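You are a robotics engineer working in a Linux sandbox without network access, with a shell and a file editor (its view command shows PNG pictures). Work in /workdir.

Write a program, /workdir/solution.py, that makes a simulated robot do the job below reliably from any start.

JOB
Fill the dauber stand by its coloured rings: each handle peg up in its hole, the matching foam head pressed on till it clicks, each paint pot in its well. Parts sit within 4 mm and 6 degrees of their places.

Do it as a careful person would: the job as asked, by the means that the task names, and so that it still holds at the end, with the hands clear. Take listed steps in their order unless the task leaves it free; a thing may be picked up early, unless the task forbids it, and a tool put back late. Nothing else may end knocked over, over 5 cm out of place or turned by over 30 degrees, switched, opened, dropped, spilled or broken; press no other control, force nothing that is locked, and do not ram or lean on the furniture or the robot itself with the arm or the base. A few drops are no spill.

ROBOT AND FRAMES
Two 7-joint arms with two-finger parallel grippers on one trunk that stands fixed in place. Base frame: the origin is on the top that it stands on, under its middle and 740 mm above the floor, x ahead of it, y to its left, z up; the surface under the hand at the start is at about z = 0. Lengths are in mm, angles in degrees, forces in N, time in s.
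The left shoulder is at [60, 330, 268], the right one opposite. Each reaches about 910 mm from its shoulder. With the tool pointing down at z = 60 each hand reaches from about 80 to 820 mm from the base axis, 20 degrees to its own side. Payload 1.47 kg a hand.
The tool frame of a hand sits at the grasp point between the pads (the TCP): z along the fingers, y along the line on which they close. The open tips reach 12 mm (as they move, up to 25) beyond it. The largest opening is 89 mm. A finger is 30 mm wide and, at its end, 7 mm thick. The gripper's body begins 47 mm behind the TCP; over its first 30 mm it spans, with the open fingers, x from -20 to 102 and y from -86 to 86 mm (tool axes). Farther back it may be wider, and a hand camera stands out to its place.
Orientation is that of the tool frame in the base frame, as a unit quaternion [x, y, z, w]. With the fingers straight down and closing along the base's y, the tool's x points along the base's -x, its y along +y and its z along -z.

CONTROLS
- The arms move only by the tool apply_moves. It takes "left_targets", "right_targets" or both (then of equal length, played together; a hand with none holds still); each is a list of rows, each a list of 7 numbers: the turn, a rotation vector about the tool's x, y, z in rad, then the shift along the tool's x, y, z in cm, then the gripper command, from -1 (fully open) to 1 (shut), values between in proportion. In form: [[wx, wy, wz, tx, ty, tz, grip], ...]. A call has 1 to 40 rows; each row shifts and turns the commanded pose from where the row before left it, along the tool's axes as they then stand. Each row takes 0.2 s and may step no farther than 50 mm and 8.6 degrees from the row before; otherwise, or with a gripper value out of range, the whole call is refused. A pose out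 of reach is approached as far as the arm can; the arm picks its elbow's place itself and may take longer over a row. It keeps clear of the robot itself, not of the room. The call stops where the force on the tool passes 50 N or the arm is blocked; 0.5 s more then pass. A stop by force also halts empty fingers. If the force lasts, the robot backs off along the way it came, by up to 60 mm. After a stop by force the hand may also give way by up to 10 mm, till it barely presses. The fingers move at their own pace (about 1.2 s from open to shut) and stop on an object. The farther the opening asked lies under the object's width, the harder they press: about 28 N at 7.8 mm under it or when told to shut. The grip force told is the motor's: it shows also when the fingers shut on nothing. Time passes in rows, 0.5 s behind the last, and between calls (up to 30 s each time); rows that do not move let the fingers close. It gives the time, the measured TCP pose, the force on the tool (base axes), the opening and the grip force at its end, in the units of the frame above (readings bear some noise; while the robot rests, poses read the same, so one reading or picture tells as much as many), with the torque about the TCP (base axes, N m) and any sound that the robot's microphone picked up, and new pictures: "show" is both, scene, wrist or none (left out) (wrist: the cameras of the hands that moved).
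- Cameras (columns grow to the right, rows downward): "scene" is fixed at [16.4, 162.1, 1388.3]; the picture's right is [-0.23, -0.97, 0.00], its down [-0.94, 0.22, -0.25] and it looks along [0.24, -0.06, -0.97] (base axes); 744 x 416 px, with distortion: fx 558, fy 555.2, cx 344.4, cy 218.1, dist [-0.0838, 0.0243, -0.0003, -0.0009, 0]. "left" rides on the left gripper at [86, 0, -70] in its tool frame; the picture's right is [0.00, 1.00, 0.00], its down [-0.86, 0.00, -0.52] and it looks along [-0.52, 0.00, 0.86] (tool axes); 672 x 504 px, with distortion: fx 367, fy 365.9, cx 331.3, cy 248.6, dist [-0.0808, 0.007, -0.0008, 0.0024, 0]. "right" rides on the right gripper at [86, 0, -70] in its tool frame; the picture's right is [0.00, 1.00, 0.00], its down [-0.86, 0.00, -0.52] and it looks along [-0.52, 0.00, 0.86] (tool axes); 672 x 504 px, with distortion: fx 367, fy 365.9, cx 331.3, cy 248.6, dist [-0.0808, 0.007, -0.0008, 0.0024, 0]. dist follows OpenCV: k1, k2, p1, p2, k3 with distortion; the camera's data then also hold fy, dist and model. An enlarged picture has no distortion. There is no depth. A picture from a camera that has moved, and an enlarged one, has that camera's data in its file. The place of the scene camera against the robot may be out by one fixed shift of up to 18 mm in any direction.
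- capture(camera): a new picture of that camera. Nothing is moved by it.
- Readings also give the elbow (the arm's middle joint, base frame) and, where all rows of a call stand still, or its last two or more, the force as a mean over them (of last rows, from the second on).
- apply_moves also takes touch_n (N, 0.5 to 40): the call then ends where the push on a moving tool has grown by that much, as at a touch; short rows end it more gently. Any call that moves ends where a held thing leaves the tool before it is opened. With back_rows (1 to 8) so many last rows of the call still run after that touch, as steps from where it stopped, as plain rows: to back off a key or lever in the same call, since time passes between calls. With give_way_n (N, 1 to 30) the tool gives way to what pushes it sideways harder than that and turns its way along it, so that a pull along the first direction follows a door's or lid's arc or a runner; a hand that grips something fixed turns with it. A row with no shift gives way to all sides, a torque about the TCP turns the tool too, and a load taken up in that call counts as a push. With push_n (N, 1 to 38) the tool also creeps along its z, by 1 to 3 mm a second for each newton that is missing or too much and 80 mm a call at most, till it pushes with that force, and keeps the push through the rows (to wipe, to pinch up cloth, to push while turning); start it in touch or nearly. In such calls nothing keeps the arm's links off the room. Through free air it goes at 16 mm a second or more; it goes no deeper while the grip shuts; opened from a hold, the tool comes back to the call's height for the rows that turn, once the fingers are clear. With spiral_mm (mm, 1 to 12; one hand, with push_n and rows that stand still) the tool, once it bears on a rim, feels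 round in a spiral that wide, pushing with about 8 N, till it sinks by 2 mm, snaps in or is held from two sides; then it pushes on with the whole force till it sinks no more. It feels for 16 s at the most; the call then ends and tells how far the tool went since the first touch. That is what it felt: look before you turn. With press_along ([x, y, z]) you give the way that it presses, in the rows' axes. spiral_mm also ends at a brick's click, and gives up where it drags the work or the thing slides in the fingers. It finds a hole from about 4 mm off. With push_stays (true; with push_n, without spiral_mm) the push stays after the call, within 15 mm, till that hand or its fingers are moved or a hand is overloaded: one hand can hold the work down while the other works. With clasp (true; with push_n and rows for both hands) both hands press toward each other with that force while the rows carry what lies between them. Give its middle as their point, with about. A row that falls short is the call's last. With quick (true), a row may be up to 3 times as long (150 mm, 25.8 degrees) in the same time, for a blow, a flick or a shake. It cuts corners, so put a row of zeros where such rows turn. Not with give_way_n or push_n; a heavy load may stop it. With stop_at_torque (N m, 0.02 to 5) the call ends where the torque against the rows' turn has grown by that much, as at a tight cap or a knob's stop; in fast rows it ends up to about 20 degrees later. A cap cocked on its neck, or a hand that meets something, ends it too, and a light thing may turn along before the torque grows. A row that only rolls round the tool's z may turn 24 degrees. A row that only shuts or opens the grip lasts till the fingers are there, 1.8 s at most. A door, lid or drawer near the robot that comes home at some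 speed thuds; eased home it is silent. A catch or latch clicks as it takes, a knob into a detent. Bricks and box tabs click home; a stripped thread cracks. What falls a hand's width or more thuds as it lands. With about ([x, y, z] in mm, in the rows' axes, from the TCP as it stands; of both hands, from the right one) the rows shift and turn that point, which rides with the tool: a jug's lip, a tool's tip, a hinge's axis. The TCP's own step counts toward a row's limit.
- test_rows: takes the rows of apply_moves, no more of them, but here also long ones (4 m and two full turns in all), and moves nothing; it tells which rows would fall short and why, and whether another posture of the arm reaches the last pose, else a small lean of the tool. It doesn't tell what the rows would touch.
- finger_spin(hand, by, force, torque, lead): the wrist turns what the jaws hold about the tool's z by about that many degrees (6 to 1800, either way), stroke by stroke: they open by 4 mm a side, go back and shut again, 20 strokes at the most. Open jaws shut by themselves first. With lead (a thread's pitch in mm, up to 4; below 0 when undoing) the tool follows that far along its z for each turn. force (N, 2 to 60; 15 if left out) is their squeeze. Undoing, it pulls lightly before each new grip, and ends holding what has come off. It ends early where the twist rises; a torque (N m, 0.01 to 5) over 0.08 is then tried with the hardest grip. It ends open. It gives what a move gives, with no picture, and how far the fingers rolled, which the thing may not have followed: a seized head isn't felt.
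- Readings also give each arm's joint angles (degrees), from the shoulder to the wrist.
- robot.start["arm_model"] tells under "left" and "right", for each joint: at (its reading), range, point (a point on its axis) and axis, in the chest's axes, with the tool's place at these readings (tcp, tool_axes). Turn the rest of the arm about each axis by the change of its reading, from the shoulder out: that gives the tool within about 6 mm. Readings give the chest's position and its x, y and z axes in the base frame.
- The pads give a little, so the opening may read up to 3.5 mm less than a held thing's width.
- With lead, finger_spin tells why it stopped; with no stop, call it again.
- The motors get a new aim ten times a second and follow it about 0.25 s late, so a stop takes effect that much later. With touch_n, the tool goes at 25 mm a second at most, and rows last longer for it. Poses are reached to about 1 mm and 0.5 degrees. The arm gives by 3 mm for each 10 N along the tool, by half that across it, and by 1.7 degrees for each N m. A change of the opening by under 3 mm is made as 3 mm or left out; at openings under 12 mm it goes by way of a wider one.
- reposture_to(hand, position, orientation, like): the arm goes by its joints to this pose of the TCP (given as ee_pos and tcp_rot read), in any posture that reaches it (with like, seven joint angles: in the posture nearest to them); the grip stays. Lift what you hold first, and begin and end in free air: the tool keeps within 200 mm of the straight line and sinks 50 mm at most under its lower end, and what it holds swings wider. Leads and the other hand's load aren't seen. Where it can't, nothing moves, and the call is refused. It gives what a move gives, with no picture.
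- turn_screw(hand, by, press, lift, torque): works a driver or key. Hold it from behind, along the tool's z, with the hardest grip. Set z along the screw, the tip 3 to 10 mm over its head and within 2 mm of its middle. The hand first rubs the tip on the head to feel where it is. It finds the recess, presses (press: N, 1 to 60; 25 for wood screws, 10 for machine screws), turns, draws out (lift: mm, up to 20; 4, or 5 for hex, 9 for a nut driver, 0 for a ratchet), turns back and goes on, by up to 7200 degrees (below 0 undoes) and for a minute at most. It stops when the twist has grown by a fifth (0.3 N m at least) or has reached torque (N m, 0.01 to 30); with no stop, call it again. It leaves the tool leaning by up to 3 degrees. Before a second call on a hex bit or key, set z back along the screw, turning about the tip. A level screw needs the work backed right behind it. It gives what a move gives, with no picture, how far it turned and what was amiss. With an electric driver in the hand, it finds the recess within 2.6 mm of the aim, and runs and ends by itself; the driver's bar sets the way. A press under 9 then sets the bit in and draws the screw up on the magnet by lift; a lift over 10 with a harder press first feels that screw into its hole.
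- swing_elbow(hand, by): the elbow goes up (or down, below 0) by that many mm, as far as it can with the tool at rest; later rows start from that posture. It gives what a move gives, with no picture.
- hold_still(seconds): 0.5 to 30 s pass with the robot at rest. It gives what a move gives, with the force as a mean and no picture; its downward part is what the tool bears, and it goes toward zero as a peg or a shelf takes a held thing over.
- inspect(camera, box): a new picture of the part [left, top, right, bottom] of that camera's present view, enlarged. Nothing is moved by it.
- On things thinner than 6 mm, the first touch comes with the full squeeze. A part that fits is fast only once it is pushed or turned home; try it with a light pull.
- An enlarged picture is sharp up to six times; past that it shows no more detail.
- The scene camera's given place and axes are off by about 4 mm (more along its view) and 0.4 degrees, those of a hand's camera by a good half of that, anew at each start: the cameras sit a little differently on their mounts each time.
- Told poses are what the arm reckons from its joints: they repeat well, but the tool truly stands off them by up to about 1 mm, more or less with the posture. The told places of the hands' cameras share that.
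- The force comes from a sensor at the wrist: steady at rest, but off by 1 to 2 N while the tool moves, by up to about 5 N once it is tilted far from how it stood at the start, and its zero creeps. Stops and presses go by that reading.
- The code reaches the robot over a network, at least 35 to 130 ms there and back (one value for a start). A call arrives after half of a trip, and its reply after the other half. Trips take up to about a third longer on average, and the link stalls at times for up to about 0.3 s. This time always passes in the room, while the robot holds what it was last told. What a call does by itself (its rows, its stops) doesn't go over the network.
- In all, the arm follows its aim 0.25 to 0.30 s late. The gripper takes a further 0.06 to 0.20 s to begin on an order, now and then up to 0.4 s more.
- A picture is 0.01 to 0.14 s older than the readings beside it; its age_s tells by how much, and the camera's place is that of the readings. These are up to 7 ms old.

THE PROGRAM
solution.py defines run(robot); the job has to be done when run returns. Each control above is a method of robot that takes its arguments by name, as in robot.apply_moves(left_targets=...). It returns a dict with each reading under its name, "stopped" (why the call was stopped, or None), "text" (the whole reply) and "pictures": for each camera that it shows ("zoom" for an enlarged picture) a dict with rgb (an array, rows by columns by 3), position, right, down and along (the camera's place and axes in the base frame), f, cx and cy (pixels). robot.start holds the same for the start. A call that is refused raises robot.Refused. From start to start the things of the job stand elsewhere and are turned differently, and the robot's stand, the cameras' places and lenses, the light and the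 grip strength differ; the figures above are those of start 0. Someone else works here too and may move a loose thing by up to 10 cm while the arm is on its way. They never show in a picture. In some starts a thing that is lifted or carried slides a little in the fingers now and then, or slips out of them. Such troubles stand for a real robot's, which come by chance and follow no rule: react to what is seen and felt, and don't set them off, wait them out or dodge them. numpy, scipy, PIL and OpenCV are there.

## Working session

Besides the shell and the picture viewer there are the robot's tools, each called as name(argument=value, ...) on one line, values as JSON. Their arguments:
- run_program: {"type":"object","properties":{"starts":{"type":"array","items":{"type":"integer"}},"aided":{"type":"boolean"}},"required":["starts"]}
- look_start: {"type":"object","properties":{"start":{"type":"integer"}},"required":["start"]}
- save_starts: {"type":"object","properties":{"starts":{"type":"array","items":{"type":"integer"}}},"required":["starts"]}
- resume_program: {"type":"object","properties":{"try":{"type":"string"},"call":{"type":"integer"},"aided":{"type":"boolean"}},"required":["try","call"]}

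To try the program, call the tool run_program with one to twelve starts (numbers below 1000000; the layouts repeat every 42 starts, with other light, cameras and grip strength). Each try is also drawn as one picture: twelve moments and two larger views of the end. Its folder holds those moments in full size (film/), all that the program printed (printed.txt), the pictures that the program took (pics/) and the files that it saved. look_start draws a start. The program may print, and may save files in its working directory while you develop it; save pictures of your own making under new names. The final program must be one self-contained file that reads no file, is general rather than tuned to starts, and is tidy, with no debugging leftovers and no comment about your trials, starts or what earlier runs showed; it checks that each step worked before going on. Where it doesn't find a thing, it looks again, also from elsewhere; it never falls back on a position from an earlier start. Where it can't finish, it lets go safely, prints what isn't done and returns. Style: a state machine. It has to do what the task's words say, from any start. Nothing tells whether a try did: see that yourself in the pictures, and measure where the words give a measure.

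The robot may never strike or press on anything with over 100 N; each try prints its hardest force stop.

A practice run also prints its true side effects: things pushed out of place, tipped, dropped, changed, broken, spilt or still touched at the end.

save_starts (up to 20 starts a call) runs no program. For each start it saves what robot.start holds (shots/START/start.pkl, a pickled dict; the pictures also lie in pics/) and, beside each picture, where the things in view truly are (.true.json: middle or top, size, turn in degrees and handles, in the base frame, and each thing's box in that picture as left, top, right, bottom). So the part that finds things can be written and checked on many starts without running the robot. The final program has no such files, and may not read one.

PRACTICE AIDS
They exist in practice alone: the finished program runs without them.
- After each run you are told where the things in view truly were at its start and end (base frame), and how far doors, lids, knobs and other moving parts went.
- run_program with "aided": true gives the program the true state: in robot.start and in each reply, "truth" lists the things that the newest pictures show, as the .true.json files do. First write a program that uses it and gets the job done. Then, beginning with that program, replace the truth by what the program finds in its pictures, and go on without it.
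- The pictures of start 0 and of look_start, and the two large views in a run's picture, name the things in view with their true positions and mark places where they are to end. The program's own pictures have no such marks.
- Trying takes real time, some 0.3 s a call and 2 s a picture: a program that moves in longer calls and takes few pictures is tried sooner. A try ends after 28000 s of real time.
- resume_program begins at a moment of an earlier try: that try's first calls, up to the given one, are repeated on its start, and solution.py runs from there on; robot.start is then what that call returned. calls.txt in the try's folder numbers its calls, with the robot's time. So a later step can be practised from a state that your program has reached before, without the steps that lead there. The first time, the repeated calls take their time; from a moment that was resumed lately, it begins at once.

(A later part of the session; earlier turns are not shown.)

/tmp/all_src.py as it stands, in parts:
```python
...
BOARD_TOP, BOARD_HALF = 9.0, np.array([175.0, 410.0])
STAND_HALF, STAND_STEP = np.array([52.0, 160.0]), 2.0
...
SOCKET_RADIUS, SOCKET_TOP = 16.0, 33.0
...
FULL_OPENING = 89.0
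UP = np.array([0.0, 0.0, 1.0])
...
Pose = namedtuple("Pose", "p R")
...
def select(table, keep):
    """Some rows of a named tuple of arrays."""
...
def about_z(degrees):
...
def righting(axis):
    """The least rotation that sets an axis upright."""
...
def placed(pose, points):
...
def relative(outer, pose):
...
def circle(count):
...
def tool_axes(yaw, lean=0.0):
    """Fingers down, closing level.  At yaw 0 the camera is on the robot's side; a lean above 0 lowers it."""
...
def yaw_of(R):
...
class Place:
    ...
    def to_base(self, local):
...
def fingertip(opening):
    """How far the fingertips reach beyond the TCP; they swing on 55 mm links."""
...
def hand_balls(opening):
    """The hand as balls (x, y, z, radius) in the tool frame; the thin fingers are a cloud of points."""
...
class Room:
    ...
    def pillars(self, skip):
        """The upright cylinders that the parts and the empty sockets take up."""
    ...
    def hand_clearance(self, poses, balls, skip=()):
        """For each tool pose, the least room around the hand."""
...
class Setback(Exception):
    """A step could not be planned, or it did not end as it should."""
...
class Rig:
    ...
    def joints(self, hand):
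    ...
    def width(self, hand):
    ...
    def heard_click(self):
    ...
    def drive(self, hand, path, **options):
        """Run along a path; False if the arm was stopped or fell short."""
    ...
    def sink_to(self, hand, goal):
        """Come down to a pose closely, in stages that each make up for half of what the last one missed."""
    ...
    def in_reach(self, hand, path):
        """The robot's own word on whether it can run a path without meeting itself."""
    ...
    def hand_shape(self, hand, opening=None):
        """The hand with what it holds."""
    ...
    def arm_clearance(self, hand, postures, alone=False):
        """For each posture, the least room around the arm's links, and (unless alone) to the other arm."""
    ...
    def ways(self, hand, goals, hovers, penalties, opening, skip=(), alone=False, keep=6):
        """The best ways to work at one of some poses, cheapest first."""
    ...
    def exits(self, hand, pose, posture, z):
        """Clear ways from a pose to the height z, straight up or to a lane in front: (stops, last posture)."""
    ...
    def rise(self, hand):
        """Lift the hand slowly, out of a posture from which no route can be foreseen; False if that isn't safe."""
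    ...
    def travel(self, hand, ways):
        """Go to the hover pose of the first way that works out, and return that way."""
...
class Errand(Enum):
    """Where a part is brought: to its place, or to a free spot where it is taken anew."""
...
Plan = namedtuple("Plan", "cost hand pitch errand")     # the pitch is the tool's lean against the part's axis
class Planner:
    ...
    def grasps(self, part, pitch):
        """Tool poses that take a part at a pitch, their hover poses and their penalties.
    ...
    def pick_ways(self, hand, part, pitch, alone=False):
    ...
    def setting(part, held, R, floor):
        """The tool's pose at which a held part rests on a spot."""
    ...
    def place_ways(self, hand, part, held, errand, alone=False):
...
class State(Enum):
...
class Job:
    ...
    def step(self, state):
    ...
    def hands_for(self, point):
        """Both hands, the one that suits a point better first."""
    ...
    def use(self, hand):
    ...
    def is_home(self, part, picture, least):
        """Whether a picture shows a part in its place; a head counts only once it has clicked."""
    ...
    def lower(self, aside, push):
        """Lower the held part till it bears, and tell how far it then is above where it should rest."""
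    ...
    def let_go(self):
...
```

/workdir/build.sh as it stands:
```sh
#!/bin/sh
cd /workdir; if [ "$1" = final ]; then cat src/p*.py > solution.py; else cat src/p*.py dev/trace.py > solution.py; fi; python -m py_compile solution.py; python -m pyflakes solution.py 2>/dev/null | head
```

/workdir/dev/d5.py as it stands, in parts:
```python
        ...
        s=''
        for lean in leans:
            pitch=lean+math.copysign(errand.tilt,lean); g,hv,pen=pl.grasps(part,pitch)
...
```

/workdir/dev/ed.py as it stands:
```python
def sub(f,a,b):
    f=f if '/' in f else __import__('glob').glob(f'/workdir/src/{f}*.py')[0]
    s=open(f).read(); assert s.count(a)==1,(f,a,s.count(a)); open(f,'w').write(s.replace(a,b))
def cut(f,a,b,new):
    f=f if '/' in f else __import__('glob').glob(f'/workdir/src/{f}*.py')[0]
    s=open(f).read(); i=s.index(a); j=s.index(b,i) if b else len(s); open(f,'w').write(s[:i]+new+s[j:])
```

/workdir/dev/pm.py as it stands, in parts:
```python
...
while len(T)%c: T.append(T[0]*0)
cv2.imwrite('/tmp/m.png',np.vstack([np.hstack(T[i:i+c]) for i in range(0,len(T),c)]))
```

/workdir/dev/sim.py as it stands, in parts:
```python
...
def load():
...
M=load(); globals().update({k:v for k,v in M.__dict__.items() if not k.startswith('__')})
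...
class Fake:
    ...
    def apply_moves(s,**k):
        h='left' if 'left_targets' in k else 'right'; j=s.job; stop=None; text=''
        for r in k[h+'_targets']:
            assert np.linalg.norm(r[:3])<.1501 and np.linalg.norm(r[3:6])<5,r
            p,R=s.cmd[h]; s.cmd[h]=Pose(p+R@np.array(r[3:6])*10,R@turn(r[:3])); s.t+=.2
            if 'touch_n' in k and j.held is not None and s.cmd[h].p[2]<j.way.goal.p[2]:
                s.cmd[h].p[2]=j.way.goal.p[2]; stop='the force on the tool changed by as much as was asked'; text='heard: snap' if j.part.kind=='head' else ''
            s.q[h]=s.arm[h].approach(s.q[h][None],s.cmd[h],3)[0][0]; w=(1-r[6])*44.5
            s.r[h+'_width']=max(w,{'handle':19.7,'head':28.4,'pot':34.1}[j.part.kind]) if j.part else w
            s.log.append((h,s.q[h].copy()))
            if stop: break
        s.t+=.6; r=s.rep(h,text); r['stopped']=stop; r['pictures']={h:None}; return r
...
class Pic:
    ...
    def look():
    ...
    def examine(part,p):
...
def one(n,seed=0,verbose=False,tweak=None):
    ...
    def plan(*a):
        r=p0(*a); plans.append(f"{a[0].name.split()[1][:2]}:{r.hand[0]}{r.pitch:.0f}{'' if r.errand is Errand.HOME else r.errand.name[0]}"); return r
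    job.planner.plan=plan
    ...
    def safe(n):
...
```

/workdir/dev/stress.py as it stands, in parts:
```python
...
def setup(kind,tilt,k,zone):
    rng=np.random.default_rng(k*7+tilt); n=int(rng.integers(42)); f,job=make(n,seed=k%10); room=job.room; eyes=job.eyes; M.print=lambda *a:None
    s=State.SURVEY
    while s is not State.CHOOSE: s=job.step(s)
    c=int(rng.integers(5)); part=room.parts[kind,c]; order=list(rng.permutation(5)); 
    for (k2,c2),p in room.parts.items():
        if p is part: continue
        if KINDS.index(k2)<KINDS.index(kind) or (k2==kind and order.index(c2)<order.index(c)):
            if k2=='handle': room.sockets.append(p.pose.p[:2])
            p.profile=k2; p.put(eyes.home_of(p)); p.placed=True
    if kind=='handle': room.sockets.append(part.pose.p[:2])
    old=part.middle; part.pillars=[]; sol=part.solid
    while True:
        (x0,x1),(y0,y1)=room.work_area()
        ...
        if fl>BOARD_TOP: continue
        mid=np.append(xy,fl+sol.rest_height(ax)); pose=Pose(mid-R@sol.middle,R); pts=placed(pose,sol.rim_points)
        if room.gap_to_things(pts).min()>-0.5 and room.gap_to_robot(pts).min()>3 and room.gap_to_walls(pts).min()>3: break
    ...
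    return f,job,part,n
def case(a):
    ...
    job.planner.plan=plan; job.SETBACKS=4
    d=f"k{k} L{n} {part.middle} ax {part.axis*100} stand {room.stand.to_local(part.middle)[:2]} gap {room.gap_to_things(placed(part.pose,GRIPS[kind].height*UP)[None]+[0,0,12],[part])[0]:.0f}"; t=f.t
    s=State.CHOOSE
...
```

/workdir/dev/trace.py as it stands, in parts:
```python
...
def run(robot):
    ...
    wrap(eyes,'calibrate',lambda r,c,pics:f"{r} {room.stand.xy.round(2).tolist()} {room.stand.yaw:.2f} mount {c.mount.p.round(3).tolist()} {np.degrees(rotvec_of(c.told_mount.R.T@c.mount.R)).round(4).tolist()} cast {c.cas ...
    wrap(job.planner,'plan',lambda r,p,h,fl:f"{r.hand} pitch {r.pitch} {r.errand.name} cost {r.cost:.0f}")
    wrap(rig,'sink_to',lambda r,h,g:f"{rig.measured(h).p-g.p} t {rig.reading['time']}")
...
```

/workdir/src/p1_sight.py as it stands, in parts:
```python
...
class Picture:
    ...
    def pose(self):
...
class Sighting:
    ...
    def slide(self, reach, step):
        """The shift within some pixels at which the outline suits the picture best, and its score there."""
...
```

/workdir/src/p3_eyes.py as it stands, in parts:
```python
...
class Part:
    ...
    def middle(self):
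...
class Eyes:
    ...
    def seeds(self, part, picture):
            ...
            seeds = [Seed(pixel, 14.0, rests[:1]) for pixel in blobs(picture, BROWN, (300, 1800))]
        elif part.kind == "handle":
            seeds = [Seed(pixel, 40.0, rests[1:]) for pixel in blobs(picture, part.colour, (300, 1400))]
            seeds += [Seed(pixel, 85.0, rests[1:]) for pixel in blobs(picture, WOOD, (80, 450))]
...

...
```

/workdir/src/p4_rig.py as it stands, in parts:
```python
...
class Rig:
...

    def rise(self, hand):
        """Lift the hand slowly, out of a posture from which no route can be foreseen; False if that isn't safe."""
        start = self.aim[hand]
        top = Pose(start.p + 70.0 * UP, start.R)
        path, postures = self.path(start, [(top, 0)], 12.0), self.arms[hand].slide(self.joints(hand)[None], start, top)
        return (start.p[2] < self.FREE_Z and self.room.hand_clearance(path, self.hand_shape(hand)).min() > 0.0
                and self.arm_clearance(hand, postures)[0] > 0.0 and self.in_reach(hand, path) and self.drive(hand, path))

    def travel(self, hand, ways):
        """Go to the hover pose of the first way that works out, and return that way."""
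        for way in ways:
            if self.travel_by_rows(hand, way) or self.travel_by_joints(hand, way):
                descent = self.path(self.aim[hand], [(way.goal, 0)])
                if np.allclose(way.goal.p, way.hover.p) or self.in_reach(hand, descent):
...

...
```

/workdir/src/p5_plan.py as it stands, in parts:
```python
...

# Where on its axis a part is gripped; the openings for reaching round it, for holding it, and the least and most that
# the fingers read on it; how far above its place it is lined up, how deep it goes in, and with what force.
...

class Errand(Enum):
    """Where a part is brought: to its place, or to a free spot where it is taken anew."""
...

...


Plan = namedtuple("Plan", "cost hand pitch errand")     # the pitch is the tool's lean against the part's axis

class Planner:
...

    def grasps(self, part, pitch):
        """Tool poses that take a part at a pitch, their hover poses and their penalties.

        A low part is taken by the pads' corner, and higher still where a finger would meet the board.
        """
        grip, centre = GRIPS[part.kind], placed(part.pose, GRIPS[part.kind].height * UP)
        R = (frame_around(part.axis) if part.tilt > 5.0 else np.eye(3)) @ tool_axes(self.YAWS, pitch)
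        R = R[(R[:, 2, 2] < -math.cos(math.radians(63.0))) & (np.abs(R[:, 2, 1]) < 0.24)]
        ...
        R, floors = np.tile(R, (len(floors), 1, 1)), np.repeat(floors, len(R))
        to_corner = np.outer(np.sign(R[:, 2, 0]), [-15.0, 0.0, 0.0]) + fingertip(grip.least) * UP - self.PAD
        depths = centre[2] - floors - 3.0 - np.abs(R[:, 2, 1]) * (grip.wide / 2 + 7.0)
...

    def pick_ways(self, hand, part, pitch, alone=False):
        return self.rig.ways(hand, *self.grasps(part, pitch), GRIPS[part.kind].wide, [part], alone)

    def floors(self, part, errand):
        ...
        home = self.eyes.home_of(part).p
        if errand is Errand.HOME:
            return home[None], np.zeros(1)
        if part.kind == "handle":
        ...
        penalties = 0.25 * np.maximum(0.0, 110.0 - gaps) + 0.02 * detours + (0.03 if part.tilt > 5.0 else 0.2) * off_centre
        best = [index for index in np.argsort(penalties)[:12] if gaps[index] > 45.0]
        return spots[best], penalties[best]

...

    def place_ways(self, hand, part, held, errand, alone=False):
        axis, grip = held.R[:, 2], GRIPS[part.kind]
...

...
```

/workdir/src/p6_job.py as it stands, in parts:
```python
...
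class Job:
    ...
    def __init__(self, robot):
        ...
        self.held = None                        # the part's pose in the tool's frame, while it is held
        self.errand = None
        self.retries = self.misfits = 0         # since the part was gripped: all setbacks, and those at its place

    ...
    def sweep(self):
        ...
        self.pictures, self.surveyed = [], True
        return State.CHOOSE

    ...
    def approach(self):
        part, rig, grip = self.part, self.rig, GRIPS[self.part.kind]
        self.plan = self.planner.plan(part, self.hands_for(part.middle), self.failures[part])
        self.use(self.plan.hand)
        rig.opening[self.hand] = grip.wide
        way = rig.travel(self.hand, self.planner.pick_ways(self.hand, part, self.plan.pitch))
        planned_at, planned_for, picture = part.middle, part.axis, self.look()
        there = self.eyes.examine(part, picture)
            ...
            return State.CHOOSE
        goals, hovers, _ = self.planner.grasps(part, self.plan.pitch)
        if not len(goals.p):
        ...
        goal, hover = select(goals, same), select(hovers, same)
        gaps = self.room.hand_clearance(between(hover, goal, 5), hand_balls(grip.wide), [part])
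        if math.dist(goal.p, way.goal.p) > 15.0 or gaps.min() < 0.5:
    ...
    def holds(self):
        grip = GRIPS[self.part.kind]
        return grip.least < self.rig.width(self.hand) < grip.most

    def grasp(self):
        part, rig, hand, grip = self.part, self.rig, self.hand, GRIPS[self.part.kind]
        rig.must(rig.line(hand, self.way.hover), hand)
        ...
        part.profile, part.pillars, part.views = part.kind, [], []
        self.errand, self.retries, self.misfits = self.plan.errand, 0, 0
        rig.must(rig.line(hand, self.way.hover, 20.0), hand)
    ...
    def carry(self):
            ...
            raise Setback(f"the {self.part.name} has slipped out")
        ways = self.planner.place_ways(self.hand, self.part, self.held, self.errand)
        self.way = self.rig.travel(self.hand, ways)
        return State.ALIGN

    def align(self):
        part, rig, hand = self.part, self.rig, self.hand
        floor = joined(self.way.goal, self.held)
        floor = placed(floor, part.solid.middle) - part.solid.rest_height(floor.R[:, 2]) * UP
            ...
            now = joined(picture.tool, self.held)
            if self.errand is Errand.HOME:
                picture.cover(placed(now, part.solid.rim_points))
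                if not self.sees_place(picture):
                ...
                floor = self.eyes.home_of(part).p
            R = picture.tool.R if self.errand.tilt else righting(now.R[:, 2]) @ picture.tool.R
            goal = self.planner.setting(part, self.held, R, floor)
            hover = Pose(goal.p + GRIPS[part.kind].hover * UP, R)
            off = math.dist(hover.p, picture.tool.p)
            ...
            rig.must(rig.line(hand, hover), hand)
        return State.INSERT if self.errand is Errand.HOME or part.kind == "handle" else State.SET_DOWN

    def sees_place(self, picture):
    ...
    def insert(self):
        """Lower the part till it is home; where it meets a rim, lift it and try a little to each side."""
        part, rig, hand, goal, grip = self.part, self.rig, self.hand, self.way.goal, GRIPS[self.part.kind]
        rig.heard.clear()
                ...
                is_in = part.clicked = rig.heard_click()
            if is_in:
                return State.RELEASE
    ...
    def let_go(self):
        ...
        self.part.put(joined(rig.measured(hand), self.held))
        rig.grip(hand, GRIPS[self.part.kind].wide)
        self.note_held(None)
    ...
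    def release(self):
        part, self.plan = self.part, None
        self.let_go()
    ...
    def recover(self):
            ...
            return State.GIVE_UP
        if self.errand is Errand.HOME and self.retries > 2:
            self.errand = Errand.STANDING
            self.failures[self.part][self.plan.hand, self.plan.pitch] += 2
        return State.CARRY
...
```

```bash
cd /workdir && cat > /tmp/e1.py <<'E'
from ed import *
cut('p5','# Where on its axis a part is gripped','class Errand','''# Where on its axis a part is gripped; the openings for reaching round it and for holding it; the least and most that
# the fingers read on it.  The usual grip is first; a handle is taken by its shaft only where it lies.
Grip = namedtuple("Grip", "height wide tight least most")
GRIPS = {"handle": [Grip(83.0, 36.0, 12.2, 14.0, 22.0), *(Grip(height, 24.0, 0.0, 6.0, 22.0) for height in (50, 33, 16))],
         "head": [Grip(25.0, 56.0, 20.0, 24.0, 43.0)],
         "pot": [Grip(35.0, 50.0, 26.0, 30.0, 37.0)]}

# How far above its place a part is lined up, how deep it goes in, and with what force.
Seating = namedtuple("Seating", "hover depth push")
SEATINGS = {"handle": Seating(48.0, 32.0, 5.0), "head": Seating(35.0, 10.0, 16.0), "pot": Seating(32.0, 12.0, 5.0)}


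''')
sub('p5','''Plan = namedtuple("Plan", "cost hand pitch errand")     # the pitch is the tool's lean against the part's axis''',
'''Plan = namedtuple("Plan", "errand hand grip pitch")     # the pitch is the tool's lean against the part's axis''')
sub('p5','''    def grasps(self, part, pitch):
        """Tool poses that take a part at a pitch, their hover poses and their penalties.
''','''    def grasps(self, part, plan):
        """Tool poses that take a part as planned, their hover poses and their penalties.
''')
sub('p5','''        grip, centre = GRIPS[part.kind], placed(part.pose, GRIPS[part.kind].height * UP)
''','''        grip, centre = plan.grip, placed(part.pose, plan.grip.height * UP)
''')
sub('p5','tool_axes(self.YAWS, pitch)','tool_axes(self.YAWS, plan.pitch)')
sub('p5','fingertip(grip.least)','fingertip(np.clip(18.0, grip.least, grip.wide))')
sub('p5','''    def pick_ways(self, hand, part, pitch, alone=False):
        return self.rig.ways(hand, *self.grasps(part, pitch), GRIPS[part.kind].wide, [part], alone)
''','''    def pick_ways(self, part, plan, alone=False):
        return self.rig.ways(plan.hand, *self.grasps(part, plan), plan.grip.wide, [part], alone)
''')
sub('p5','''        if part.kind == "handle":
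            spots =''','''        if part.kind == "handle" and errand is Errand.STANDING:
            spots =''')
sub('p5','if gaps[index] > 45.0]','if gaps[index] > part.solid.middle[2] + 23.0]')
cut('p5','    def place_ways(',None,'''    def place_ways(self, part, plan, held, alone=False):
        axis, tilt = held.R[:, 2], plan.errand.tilt
        pitch = math.degrees(math.atan2(-axis[0], -axis[2]))
        R = tool_axes(0.0, pitch - math.copysign(tilt, pitch))
        if not tilt:
            R = righting(R @ axis) @ R
        floors, penalties = self.floors(part, plan.errand)
        goals = [self.setting(part, held, spin @ R, floor) for floor in floors for spin in about_z(self.YAWS)]
        goals = Pose(np.reshape([goal.p for goal in goals], (-1, 3)), np.array([goal.R for goal in goals]))
        hovers = Pose(goals.p + SEATINGS[part.kind].hover * UP, goals.R)
        return self.rig.ways(plan.hand, goals, hovers, np.repeat(penalties, len(self.YAWS)), plan.grip.wide, [part], alone)

    def errands(self, part):
        """What may be done with a part as it rests, the most direct first, with the leans to put it down at."""
        if part.tilt < 5.0:
            yield Errand.HOME, self.LEANS[:7]
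        elif part.kind == "handle":
            yield Errand.HOME, [lean for lean in self.LEANS if lean <= 35]
        yield Errand.STANDING, self.LEANS
        if part.tilt > 45.0:
            yield Errand.LYING, self.LEANS
        if part.tilt > 135.0:
            yield Errand.UPSIDE_DOWN, self.LEANS[:3]

    def plan(self, part, hands, failures):
        """The cheapest plan for the most direct errand; each failure of a hand and pitch adds to its cost."""
        grips = GRIPS[part.kind] if part.tilt > 45.0 else GRIPS[part.kind][:1]
        for errand, leans in self.errands(part):
            best, least = None, self.TOO_COSTLY
            for hand, grip, lean in product(hands, grips, leans):
                plan = Plan(errand, hand, grip, lean + math.copysign(errand.tilt, lean))
                cost = 12.0 * hands.index(hand) + 3.0 * grips.index(grip) + 30.0 * failures[hand, plan.pitch]
                if part.tilt < 45.0:        # a very low or a raised camera sees little of what is under the part
                    cost += max(0.3 * lean, 1.5 * (lean - 20.0), -0.6 * lean)
                picks = cost + 8.0 < least and self.pick_ways(part, plan, alone=True)
                if picks and cost + picks[0].cost < least:
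                    puts = self.place_ways(part, plan, relative(picks[0].goal, part.pose), alone=True)
                    if puts and cost + picks[0].cost + puts[0].cost < least:
                        best, least = plan, cost + picks[0].cost + puts[0].cost
            if best:
                return best
        failures.clear()
        raise Setback(f"no hand can get at the {part.name}")
''')
sub('p5','fingertip(np.clip(18.0, grip.least, grip.wide))','fingertip(max(grip.least, 18.0))')
sub('p6','''        self.errand = None
''','')
sub('p6','''        part, rig, grip = self.part, self.rig, GRIPS[self.part.kind]
        self.plan = self.planner.plan(part, self.hands_for(part.middle), self.failures[part])
        self.use(self.plan.hand)
        rig.opening[self.hand] = grip.wide
        way = rig.travel(self.hand, self.planner.pick_ways(self.hand, part, self.plan.pitch))
''','''        part, rig = self.part, self.rig
        plan = self.plan = self.planner.plan(part, self.hands_for(part.middle), self.failures[part])
        self.use(plan.hand)
        rig.opening[self.hand] = plan.grip.wide
        way = rig.travel(self.hand, self.planner.pick_ways(part, plan))
''')
sub('p6','self.planner.grasps(part, self.plan.pitch)','self.planner.grasps(part, plan)')
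sub('p6','hand_balls(grip.wide), [part])','hand_balls(plan.grip.wide), [part])')
sub('p6','''        grip = GRIPS[self.part.kind]
        return grip.least < self.rig.width(self.hand) < grip.most
''','''        return self.plan.grip.least < self.rig.width(self.hand) < self.plan.grip.most
''')
sub('p6','part, rig, hand, grip = self.part, self.rig, self.hand, GRIPS[self.part.kind]','part, rig, hand, grip = self.part, self.rig, self.hand, self.plan.grip')
sub('p6','self.errand, self.retries, self.misfits = self.plan.errand, 0, 0','self.retries = self.misfits = 0')
sub('p6','''        ways = self.planner.place_ways(self.hand, self.part, self.held, self.errand)
        self.way = self.rig.travel(self.hand, ways)
''','''        self.way = self.rig.travel(self.hand, self.planner.place_ways(self.part, self.plan, self.held))
''')
sub('p6','''        part, rig, hand = self.part, self.rig, self.hand
        floor = joined''','''        part, rig, hand, errand = self.part, self.rig, self.hand, self.plan.errand
        floor = joined''')
sub('p6','''            if self.errand is Errand.HOME:
                picture.cover''','''            if errand is Errand.HOME:
                picture.cover''')
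sub('p6','if self.errand.tilt else','if errand.tilt else')
sub('p6','GRIPS[part.kind].hover','SEATINGS[part.kind].hover')
sub('p6','''        return State.INSERT if self.errand is Errand.HOME or part.kind == "handle" else State.SET_DOWN
''','''        into_socket = part.kind == "handle" and errand is Errand.STANDING
        return State.INSERT if errand is Errand.HOME or into_socket else State.SET_DOWN
''')
cut('p6','        part, rig, hand, goal, grip =','            if is_in:','''        part, rig, hand, goal, seating = self.part, self.rig, self.hand, self.way.goal, SEATINGS[self.part.kind]
        rig.heard.clear()
        for aside in (1.0 + 0.5 * self.misfits) * self.FEELERS @ about_z(yaw_of(goal.R)).T:
            rig.sink_to(hand, Pose(goal.p + aside + (seating.depth + 4.0) * UP, goal.R))
            short = self.lower(aside, seating.push)
            bears = 3.0 - self.OVERSHOOT < short < seating.depth + 8.0
            is_in = bears and short < min(seating.depth / 2, 7.0)
            if part.kind == "head":
                if is_in and not rig.heard_click():
                    self.lower(aside, 1.8 * seating.push)
                is_in = part.clicked = rig.heard_click()
''')
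sub('p6','rig.grip(hand, GRIPS[self.part.kind].wide)','rig.grip(hand, self.plan.grip.wide)')
cut('p6','        part, self.plan = self.part, None','        return State.CHOOSE','''        part = self.part
        self.let_go()
        errand, self.plan, picture = self.plan.errand, None, self.look()
        if errand is not Errand.HOME:
            if part.kind == "handle" and errand is Errand.STANDING:
                self.room.sockets = [xy for xy in self.room.sockets if math.dist(xy, part.pose.p[:2]) > SOCKET_RADIUS]
            self.eyes.examine(part, picture)
        elif not self.is_home(part, picture, Eyes.GONE):
            raise Setback(f"the {part.name} is not in its place")
''')
sub('p6','''        if self.errand is Errand.HOME and self.retries > 2:
            self.errand = Errand.STANDING
''','''        if self.plan.errand is Errand.HOME and self.retries > 2:
            self.plan = self.plan._replace(errand=Errand.STANDING)
''')
sub('dev/trace.py','''{r.errand.name} cost {r.cost:.0f}")''','''{r.errand.name} at {r.grip.height}")''')
sub('dev/sim.py',"{'handle':19.7,","{'handle':19.7 if not j.plan or j.plan.grip.height>80 else 11.6,")
sub('dev/stress.py',"GRIPS[kind].height","GRIPS[kind][0].height")
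sub('dev/stress.py',"{r.pitch:.0f}{''","{r.pitch:.0f}{'' if r.grip is GRIPS[kind][0] else '@%d'%r.grip.height}{''")
cut('dev/d5.py','        for lean in leans:',None,'''        for grip,lean in product(GRIPS[kind],leans):
            plan=Plan(errand,h,grip,lean+math.copysign(errand.tilt,lean)); g,hv,pen=pl.grasps(part,plan)
            if not len(g.p): continue
            gap=room.hand_clearance(g,hand_balls(grip.wide),[part]).max()
            if gap<-6: continue
            picks=pl.pick_ways(part,plan,True); puts=pl.place_ways(part,plan,relative(Pose(g.p[0],g.R[0]),part.pose),True)
            s+=f" {plan.pitch:.0f}@{grip.height:.0f}:g{gap:.0f}/{round(picks[0].cost) if picks else '-'}/{round(puts[0].cost) if puts else '-'}"
        print('  ',errand.name,h,s)
''')
E
PYTHONPATH=dev python /tmp/e1.py && ./build.sh && cd dev && export OMP_NUM_THREADS=1 && time python stress.py handle 87 30 path
```

```text
BAD k1 L1 [281. 387.  17.] ax [ 76. -65.   5.] stand [-37. 207.] gap 22 t 0  {'approach: no hand': 4}
BAD k2 L13 [304. 150.  17.] ax [-58. -82.   5.] stand [-14. 220.] gap 22 t 0  {'approach: no hand': 4}
BAD k3 L0 [355. 376.  17.] ax [17. 98.  5.] stand [ 37. 296.] gap 15 t 0  {'approach: no hand': 4}
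BAD k5 L36 [281. 167.  17.] ax [ 81. -59.   5.] stand [-37. 237.] gap 12 t 0  {'approach: no hand': 4}
BAD k9 L21 [350. 189.  17.] ax [ 66. -75.   5.] stand [ 32. 209.] gap 22 t 0  {'approach: no hand': 4}
BAD k13 L23 [278. 319.  17.] ax [ 15. -99.   5.] stand [-40. 339.] gap 14 t 0  {'approach: no hand': 4}
BAD k15 L34 [249. 130.  17.] ax [40. 91.  5.] stand [-69. 150.] gap 21 t 0  {'approach: no hand': 4}
OK  k16 L17 [251. 180.  17.] ax [ -4. 100.   5.] stand [-67. 300.] gap 20 t 51 r-62 l-134L r-134L r-55 {'approach: no way ': 2}
BAD k21 L19 [282. 191.  17.] ax [ 62. -79.   5.] stand [-36. 211.] gap 22 t 0  {'approach: no hand': 4}
BAD k27 L26 [270. 187.  17.] ax [-92. -38.   5.] stand [-48. 207.] gap 14 t 0  {'approach: no hand': 4}
handle 87 path 21 of 30 [(' ', 9), ('-62 ', 5), ('35 ', 3), ('-45@50S 0 ', 1), ('124L -62 ', 1), ('113L -62@50S 12 ', 1), ('89@16L -62 ', 1), ('107L -62 ', 1)]
real	3m9.598s
user	5m20.639s
sys	0m1.808s
```

```bash
cd /workdir/dev && cat > d6.py <<'E'
from stress import *
import cv2
kind,tilt,zone=sys.argv[1],int(sys.argv[2]),sys.argv[3]; T=[]
for k in map(int,sys.argv[4:]):
    f,job,part,n=setup(kind,tilt,k,zone); room=job.room; c=part.middle; im=np.full((400,400,3),255,np.uint8); s=1.4
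    px=lambda p:(int(200-(p[1]-c[1])*s),int(200-(p[0]-c[0])*s))
    for pl,half,col in((room.board,BOARD_HALF,(0,160,200)),(room.stand,STAND_HALF,(0,0,0))):
        cv2.polylines(im,[np.array([px(pl.to_base([a*half[0],b*half[1],0])) for a,b in((1,1),(1,-1),(-1,-1),(-1,1))])],True,col,1)
    for x,y,r,b,t in room.pillars([part]): cv2.circle(im,px((x,y)),int(r*s),(200,0,0) if t>60 else (0,150,0),1)
    for x,y,r,b,t in part.pillars: cv2.circle(im,px((x,y)),int(r*s),(0,0,255),1)
    for x,y,r in((0,0,50),(60,330,64),(60,-330,64)): cv2.circle(im,px((x,y)),int(r*s),(90,90,90),2)
    cv2.putText(im,f'k{k}',(5,20),0,.6,(0,0,0)); cv2.rectangle(im,(0,0),(399,399),(0,0,0)); T.append(im)
while len(T)%4: T.append(T[0]*0)
cv2.imwrite('/tmp/m.png',np.vstack([np.hstack(T[i:i+4]) for i in range(0,len(T),4)]))
E
export OMP_NUM_THREADS=1; python d6.py handle 87 path 1 2 3 5 9 13 15 21 & python d5.py handle 87 path 1 2 9 | grep -v right; wait
```

```text
k 1 pink handle [281. 387.  17.] [ 76. -65.   5.] home [347. 308.  17.] walls [705. 740.]
   HOME left  35@83:g-4/-/1 -45@83:g-4/-/3 -55@83:g-4/-/6 -62@83:g-3/-/8
   STANDING left  35@83:g-4/-/3 45@83:g-4/-/3 -45@83:g-4/-/5 55@83:g-4/-/4 -55@83:g-4/-/6 62@83:g-3/-/4 -62@83:g-3/-/6 45@50:g-2/-/8 55@50:g-6/-/16
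   LYING left  107@83:g-4/-/21 113@83:g-2/-/21 -113@83:g-2/-/21 124@83:g-2/-/21 -124@83:g-2/-/22 -134@83:g-2/-/23 -144@83:g-1/-/25 89@50:g3/-/20 101@50:g3/-/20 -101@50:g3/-/20 107@50:g3/-/20 113@50:g1/-/21 -113@50:g1/-/21 124@50:g-2/-/22 -124@50:g-2/-/23 134@50:g-4/-/25 -134@50:g-4/-/24 -144@50:g-6/-/25
k 2 green handle [304. 150.  17.] [-58. -82.   5.] home [347.  -6.  17.] walls [705. 490.]
   HOME left  24@83:g-3/-/2 35@83:g-1/-/2 -45@83:g-1/-/3 -55@83:g-2/-/4 -62@83:g-3/-/4 24@50:g-4/-/11 35@50:g-3/-/- -45@50:g-3/-/- -55@50:g-6/-/- -62@50:g-6/-/- -62@33:g-6/-/-
   STANDING left  24@83:g-3/-/4 35@83:g-1/-/4 45@83:g-1/-/5 -45@83:g-1/-/7 55@83:g-2/-/5 -55@83:g-2/-/7 62@83:g-3/-/5 -62@83:g-3/-/8 24@50:g-4/-/4 35@50:g-3/-/5 45@50:g-3/-/10 -45@50:g-3/-/11 55@50:g-6/-/18 -55@50:g-6/-/18 62@50:g-6/-/- -62@50:g-6/-/- 62@33:g-6/-/- -62@33:g-6/-/-
   LYING left  89@83:g-6/-/19 101@83:g-6/-/20 -101@83:g-6/-/20 107@83:g-6/-/20 113@83:g-6/-/21 -113@83:g-6/-/20 -124@83:g-5/-/21 -134@83:g-5/-/22 89@50:g-1/-/19 101@50:g-2/-/19 -101@50:g-2/-/19 107@50:g-2/-/20 113@50:g-3/-/20 -113@50:g-3/-/20 124@50:g-3/-/22 -124@50:g-3/-/22 -134@50:g-5/-/22
k 9 white handle [350. 189.  17.] [ 66. -75.   5.] home [ 347. -148.   17.] walls [705. 540.]
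   HOME left  -55@16:g-4/-/- -62@16:g-3/-/-
   STANDING left  55@16:g-4/-/- -55@16:g-4/-/- 62@16:g-3/-/- -62@16:g-3/-/-
   LYING left  101@83:g-5/-/21 -101@83:g-5/-/21 107@83:g-5/-/21 -134@83:g-5/-/25 -144@83:g-4/-/26 89@50:g-2/-/20 101@50:g-3/-/20 -101@50:g-3/-/19 107@50:g-3/-/20 113@50:g-4/-/21 -113@50:g-4/-/21 -124@50:g-4/-/23 -134@50:g-5/-/25 89@16:g-6/-/19 -134@16:g-6/-/26
```

View /tmp/m.png

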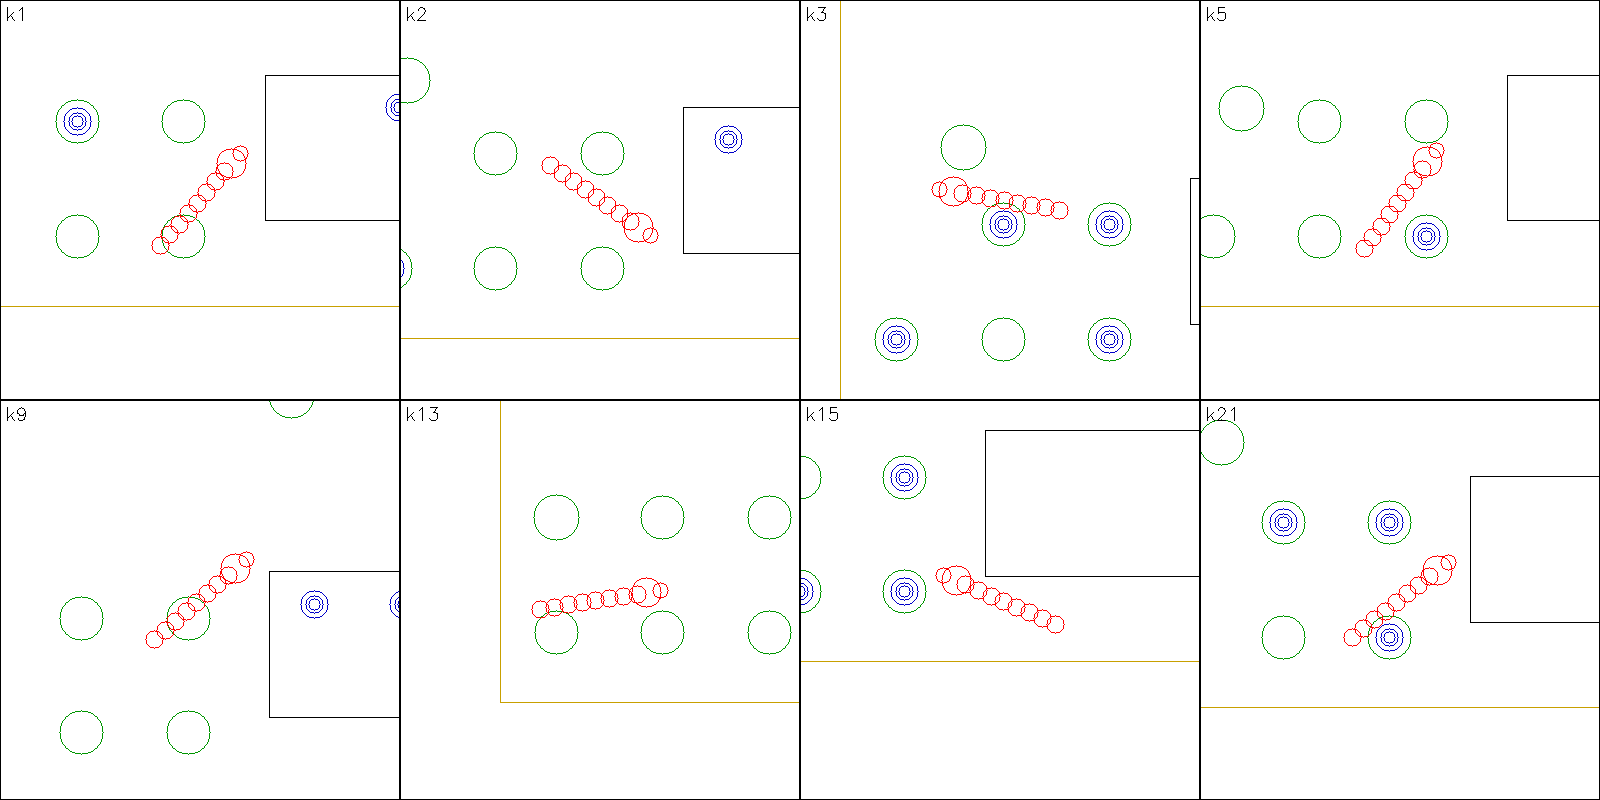

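```bash
cd /workdir/dev && PYTHONPATH=. python - <<'E'
from ed import *
sub('/workdir/dev/stress.py',"pts=placed(pose,sol.rim_points)","pts=placed(pose,np.vstack([sol.rim_points]+[circle(12)*np.interp(h,sol.heights,sol.radii)+h*UP for h in np.arange(3,sol.length-2,4)]))")
E
export OMP_NUM_THREADS=1; time python stress.py handle 87 40 path
```

```text
BAD k1 L1 [325. 379.  17.] ax [-90.  43.   5.] stand [  7. 199.] gap 22 t 0  {'approach: no hand': 4}
BAD k2 L13 [304. 150.  17.] ax [-58. -82.   5.] stand [-14. 220.] gap 22 t 0  {'approach: no hand': 4}
BAD k4 L26 [295. 191.  17.] ax [-47. -88.   5.] stand [-23. 211.] gap 21 t 0  {'approach: no hand': 4}
BAD k5 L36 [281. 167.  17.] ax [ 81. -59.   5.] stand [-37. 237.] gap 12 t 0  {'approach: no hand': 4}
BAD k6 L23 [276. 176.  17.] ax [-87. -49.   5.] stand [-42. 196.] gap 22 t 0  {'approach: no hand': 4}
BAD k10 L1 [314. 362.  17.] ax [100.   3.   5.] stand [ -4. 182.] gap 21 t 0  {'approach: no hand': 4}
BAD k15 L34 [249. 130.  17.] ax [40. 91.  5.] stand [-69. 150.] gap 21 t 0  {'approach: no hand': 4}
BAD k21 L19 [301. 238.  17.] ax [100.  -2.   5.] stand [-17. 258.] gap 20 t 46 r89@33L r-62@50S l12 l18 l24 l-12 {'approach: no way ': 4}
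BAD k25 L31 [231. 350.  17.] ax [100.   7.   5.] stand [-37. 320.] gap 19 t 0  {'approach: no hand': 4}
BAD k27 L26 [277. 177.  17.] ax [-72. -70.   5.] stand [-41. 197.] gap 19 t 0  {'approach: no hand': 4}
BAD k30 L8 [302. 217.  17.] ax [-100.   -1.    5.] stand [ 34. 187.] gap 21 t 0  {'approach: no hand': 4}
BAD k34 L0 [277. 389.  17.] ax [-75.  66.   5.] stand [-41. 309.] gap 22 t 0  {'approach: no hand': 4}
BAD k35 L17 [391.  14.  17.] ax [ 23. -97.   5.] stand [ 73. 134.] gap 22 t 0  {'approach: no hand': 4}
BAD k38 L6 [321. 178.  17.] ax [ 90. -42.   5.] stand [  3. 198.] gap 22 t 0  {'approach: no hand': 4}
BAD k39 L37 [312.  66.  17.] ax [ 98. -17.   5.] stand [ -6. 186.] gap 20 t 0  {'approach: no hand': 4}
handle 87 path 25 of 40 [(' ', 14), ('-62 ', 5), ('89@16L -62 ', 4), ('55@50S 12 ', 3), ('107L -62 ', 2), ('35 ', 2), ('-45@50S 0 ', 1), ('-45 ', 1)]
real	3m44.557s
user	7m3.119s
sys	0m1.656s
```

```bash
cd /workdir/dev && export OMP_NUM_THREADS=1; python d6.py handle 87 path 1 4 6 10 25 27 30 34 35 38 39 21 & python d5.py handle 87 path 4 25 34 38| grep -e ^k -e "LYING left"; wait
```

```text
k 4 red handle [295. 191.  17.] [-47. -88.   5.] home [347.  44.  17.] walls [705. 540.]
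   LYING left  107@83:g-4/-/22 113@83:g-1/-/22 -113@83:g-1/-/22 -124@83:g-1/-/23 -134@83:g-3/-/25 89@50:g-1/-/21 101@50:g-1/-/21 -101@50:g-1/-/21 107@50:g-0/-/21 113@50:g-0/-/22 -113@50:g-0/-/21 124@50:g-3/-/22 -124@50:g-2/-/23 -134@50:g-3/-/26 89@33:g-3/-/20 101@33:g-4/-/21 -101@33:g-4/-/21 107@33:g-4/-/22 113@33:g-4/-/23 -113@33:g-4/-/22 124@33:g-4/-/23 -124@33:g-4/-/24 -134@33:g-5/-/26 -144@33:g-5/-/27 89@16:g-4/-/20 101@16:g-5/-/22 -101@16:g-5/-/21 107@16:g-5/-/23 113@16:g-5/-/23 -113@16:g-5/-/22 124@16:g-4/-/24 -124@16:g-4/-/25 -134@16:g-4/-/27 -144@16:g-3/-/28
k 25 green handle [231. 350.  17.] [100.   7.   5.] home [297.  30.  17.] walls [655. 590.]
   LYING left  89@50:g3/-/20
k 34 purple handle [277. 389.  17.] [-75.  66.   5.] home [347. -48.  17.] walls [705. 640.]
   LYING left  89@16:g-3/-/22 101@16:g-1/-/24 -101@16:g-1/-/23 107@16:g-1/-/24 113@16:g-1/-/25 -113@16:g-2/-/25
k 38 red handle [321. 178.  17.] [ 90. -42.   5.] home [347. -20.  17.] walls [705. 540.]
   LYING left  89@16:g-5/-/17
```

View /tmp/m.png

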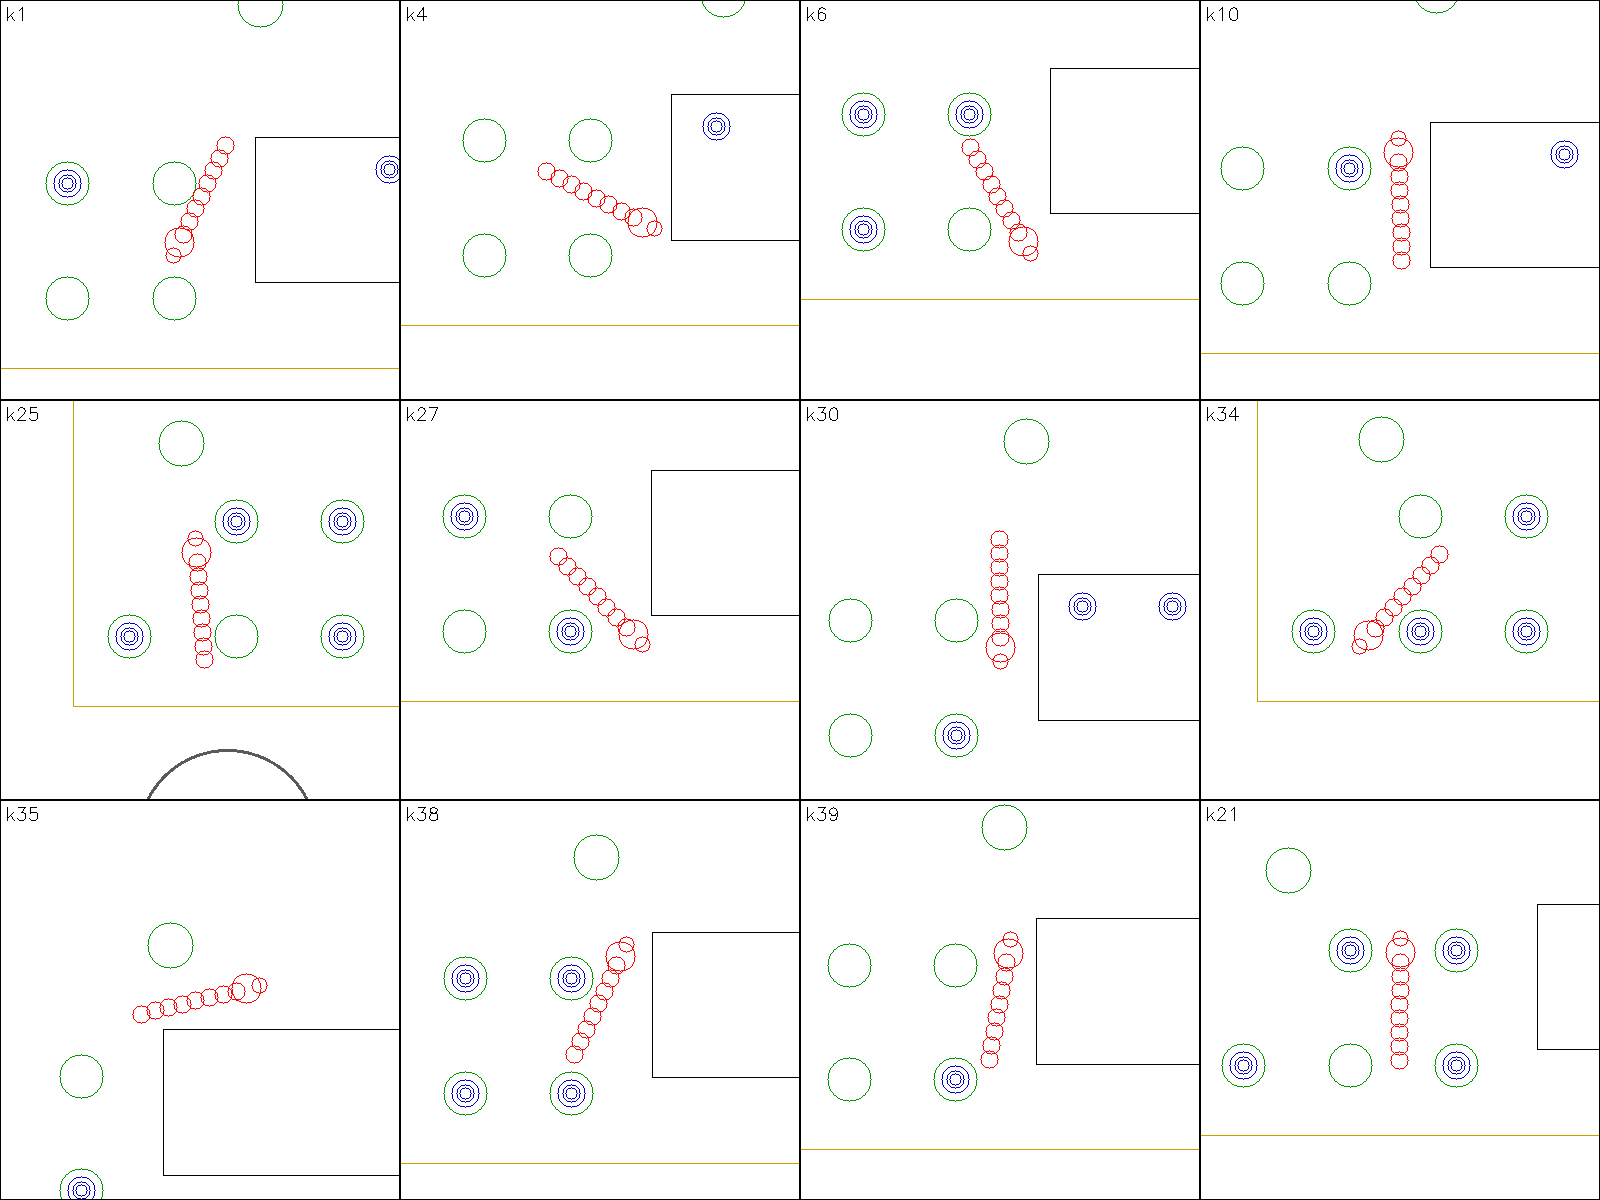

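```bash
cd /workdir/dev && cat > d7.py <<'E'
from stress import *
kind,tilt,zone=sys.argv[1],int(sys.argv[2]),sys.argv[3]
f,job,part,n=setup(kind,tilt,int(sys.argv[4]),zone); rig=job.rig; M.print=print; job.SETBACKS=2
tr=rig.travel
def travel(h,ways):
    try: return tr(h,ways)
    except Setback:
        a=rig.aim[h]; q=rig.joints(h); print('  FAIL',h,len(ways),'at',a.p,'yaw',round(yaw_of(a.R)),'z',a.R[:,2]*100,'q',np.degrees(q),'handgap',rig.room.hand_clearance(select(a,None),rig.hand_shape(h)),'armgap',rig.arm_clearance(h,q[None]),'open',rig.opening[h])
        for w in ways[:3]: print('    way',w.hover.p,round(yaw_of(w.hover.R)),round(w.cost),np.degrees(w.posture),'entries',[len(list(rig.exits(h,w.hover,w.posture,z))) for z in (190,230,290,360)])
        print('    exits',[len(list(rig.exits(h,a,q,z))) for z in (190,230,290,360)]); raise
rig.travel=travel
s=State.CHOOSE
while s is not State.DONE:
    s=job.step(s)
    if s is State.GRASP: print(job.plan)
E
export OMP_NUM_THREADS=1; python d7.py handle 87 path 21
```

```text
Plan(errand=<Errand.LYING: 3>, hand='right', grip=Grip(height=33, wide=24.0, tight=0.0, least=6.0, most=22.0), pitch=89.0)
Plan(errand=<Errand.STANDING: 2>, hand='right', grip=Grip(height=50, wide=24.0, tight=0.0, least=6.0, most=22.0), pitch=-62.0)
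  FAIL right 6 at [235. 263. 113.] yaw -150 z [ 76.  44. -47.] q [ 83.  28.   3. 115. -99.  49. 137.] handgap [4.] armgap [22.] open 89.0
    way [ 330. -720.  320.] 0 4 [  2.  -2. -57. 103.  -2.  78. 126.] entries [6, 6, 6, 6]
    way [ 330. -720.  320.] 45 4 [  2.  -2. -57. 103.  -2.  78.  81.] entries [6, 6, 6, 6]
    way [ 330. -720.  320.] 90 4 [  2.  -2. -57. 103.  -2.  78.  36.] entries [6, 6, 6, 6]
    exits [0, 0, 0, 0]
approach: no way for the right hand
  FAIL right 6 at [235. 263. 113.] yaw -150 z [ 76.  44. -47.] q [ 83.  28.   3. 115. -99.  49. 137.] handgap [4.] armgap [22.] open 89.0
    way [ 330. -720.  320.] 0 4 [  2.  -2. -57. 103.  -2.  78. 126.] entries [6, 6, 6, 6]
    way [ 330. -720.  320.] 45 4 [  2.  -2. -57. 103.  -2.  78.  81.] entries [6, 6, 6, 6]
    way [ 330. -720.  320.] 90 4 [  2.  -2. -57. 103.  -2.  78.  36.] entries [6, 6, 6, 6]
    exits [0, 0, 0, 0]
approach: no way for the right hand
```

```bash
cd /workdir && cat > /tmp/e1.py <<'E'
from ed import *
sub('p5','''GRIPS = {"handle": [Grip(83.0, 36.0, 12.2, 14.0, 22.0), *(Grip(height, 24.0, 0.0, 6.0, 22.0) for height in (50, 33, 16))],
''','''GRIPS = {"handle": [Grip(83.0, 36.0, 12.2, 14.0, 22.0),
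                    *(Grip(height, 20.0, 0.0, 6.0, 15.0) for height in (50.0, 39.0, 28.0, 17.0, 6.0))],
''')
sub('p5','''        return self.rig.ways(plan.hand, goals, hovers, np.repeat(penalties, len(self.YAWS)), plan.grip.wide, [part], alone)
''','''        penalties = np.repeat(penalties, len(self.YAWS))
        return self.rig.ways(plan.hand, goals, hovers, penalties, GRIPS[part.kind][0].wide, [part], alone)
''')
sub('p6','rig.grip(hand, self.plan.grip.wide)\n        self.note_held','rig.grip(hand, GRIPS[self.part.kind][0].wide)\n        self.note_held')
cut('p4','    def rise(self','    def travel(self','''    def rise(self, hand):
        """Lift the hand slowly, its fingers as they are, from where no route can be foreseen; False if that isn't safe."""
        start, opening = self.aim[hand], self.opening[hand]
        if self.load[hand] is None:
            self.opening[hand] = min(self.width(hand), FULL_OPENING)
        top = Pose(start.p + 70.0 * UP, start.R)
        path, postures = self.path(start, [(top, 0)], 12.0), self.arms[hand].slide(self.joints(hand)[None], start, top)
        risen = (start.p[2] < self.FREE_Z and self.room.hand_clearance(path, self.hand_shape(hand)).min() > 0.0
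                 and self.arm_clearance(hand, postures)[0] > 0.0 and self.in_reach(hand, path) and self.drive(hand, path))
        self.opening[hand] = opening
        return risen

''')
sub('dev/sim.py',"if j.part else w","if j.part and w<GRIPS[j.part.kind][0].wide-1 and (j.held is not None or w<13 or j.part.kind!='handle') else w")
E
PYTHONPATH=dev python /tmp/e1.py && ./build.sh && cd dev && export OMP_NUM_THREADS=1 && time python stress.py handle 87 40 path
```

```text
BAD k1 L1 [325. 379.  17.] ax [-90.  43.   5.] stand [  7. 199.] gap 22 t 0  {'approach: no hand': 4}
BAD k2 L13 [304. 150.  17.] ax [-58. -82.   5.] stand [-14. 220.] gap 22 t 0  {'approach: no hand': 4}
BAD k5 L36 [281. 167.  17.] ax [ 81. -59.   5.] stand [-37. 237.] gap 12 t 0  {'approach: no hand': 4}
BAD k6 L23 [276. 176.  17.] ax [-87. -49.   5.] stand [-42. 196.] gap 22 t 0  {'approach: no hand': 4}
BAD k10 L1 [314. 362.  17.] ax [100.   3.   5.] stand [ -4. 182.] gap 21 t 0  {'approach: no hand': 4}
BAD k25 L31 [231. 350.  17.] ax [100.   7.   5.] stand [-37. 320.] gap 19 t 0  {'approach: no hand': 4}
BAD k27 L26 [277. 177.  17.] ax [-72. -70.   5.] stand [-41. 197.] gap 19 t 0  {'approach: no hand': 4}
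BAD k30 L8 [302. 217.  17.] ax [-100.   -1.    5.] stand [ 34. 187.] gap 21 t 0  {'approach: no hand': 4}
BAD k34 L0 [277. 389.  17.] ax [-75.  66.   5.] stand [-41. 309.] gap 22 t 0  {'approach: no hand': 4}
BAD k35 L17 [391.  14.  17.] ax [ 23. -97.   5.] stand [ 73. 134.] gap 22 t 0  {'approach: no hand': 4}
BAD k38 L6 [321. 178.  17.] ax [ 90. -42.   5.] stand [  3. 198.] gap 22 t 0  {'approach: no hand': 4}
handle 87 path 29 of 40 [(' ', 11), ('-62 ', 5), ('89@17L -62 ', 4), ('55@50S 12 ', 3), ('107L -62 ', 2), ('35 ', 2), ('-45@50S 0 ', 1), ('-45 ', 1)]
real	3m22.523s
user	6m35.495s
sys	0m1.751s
```

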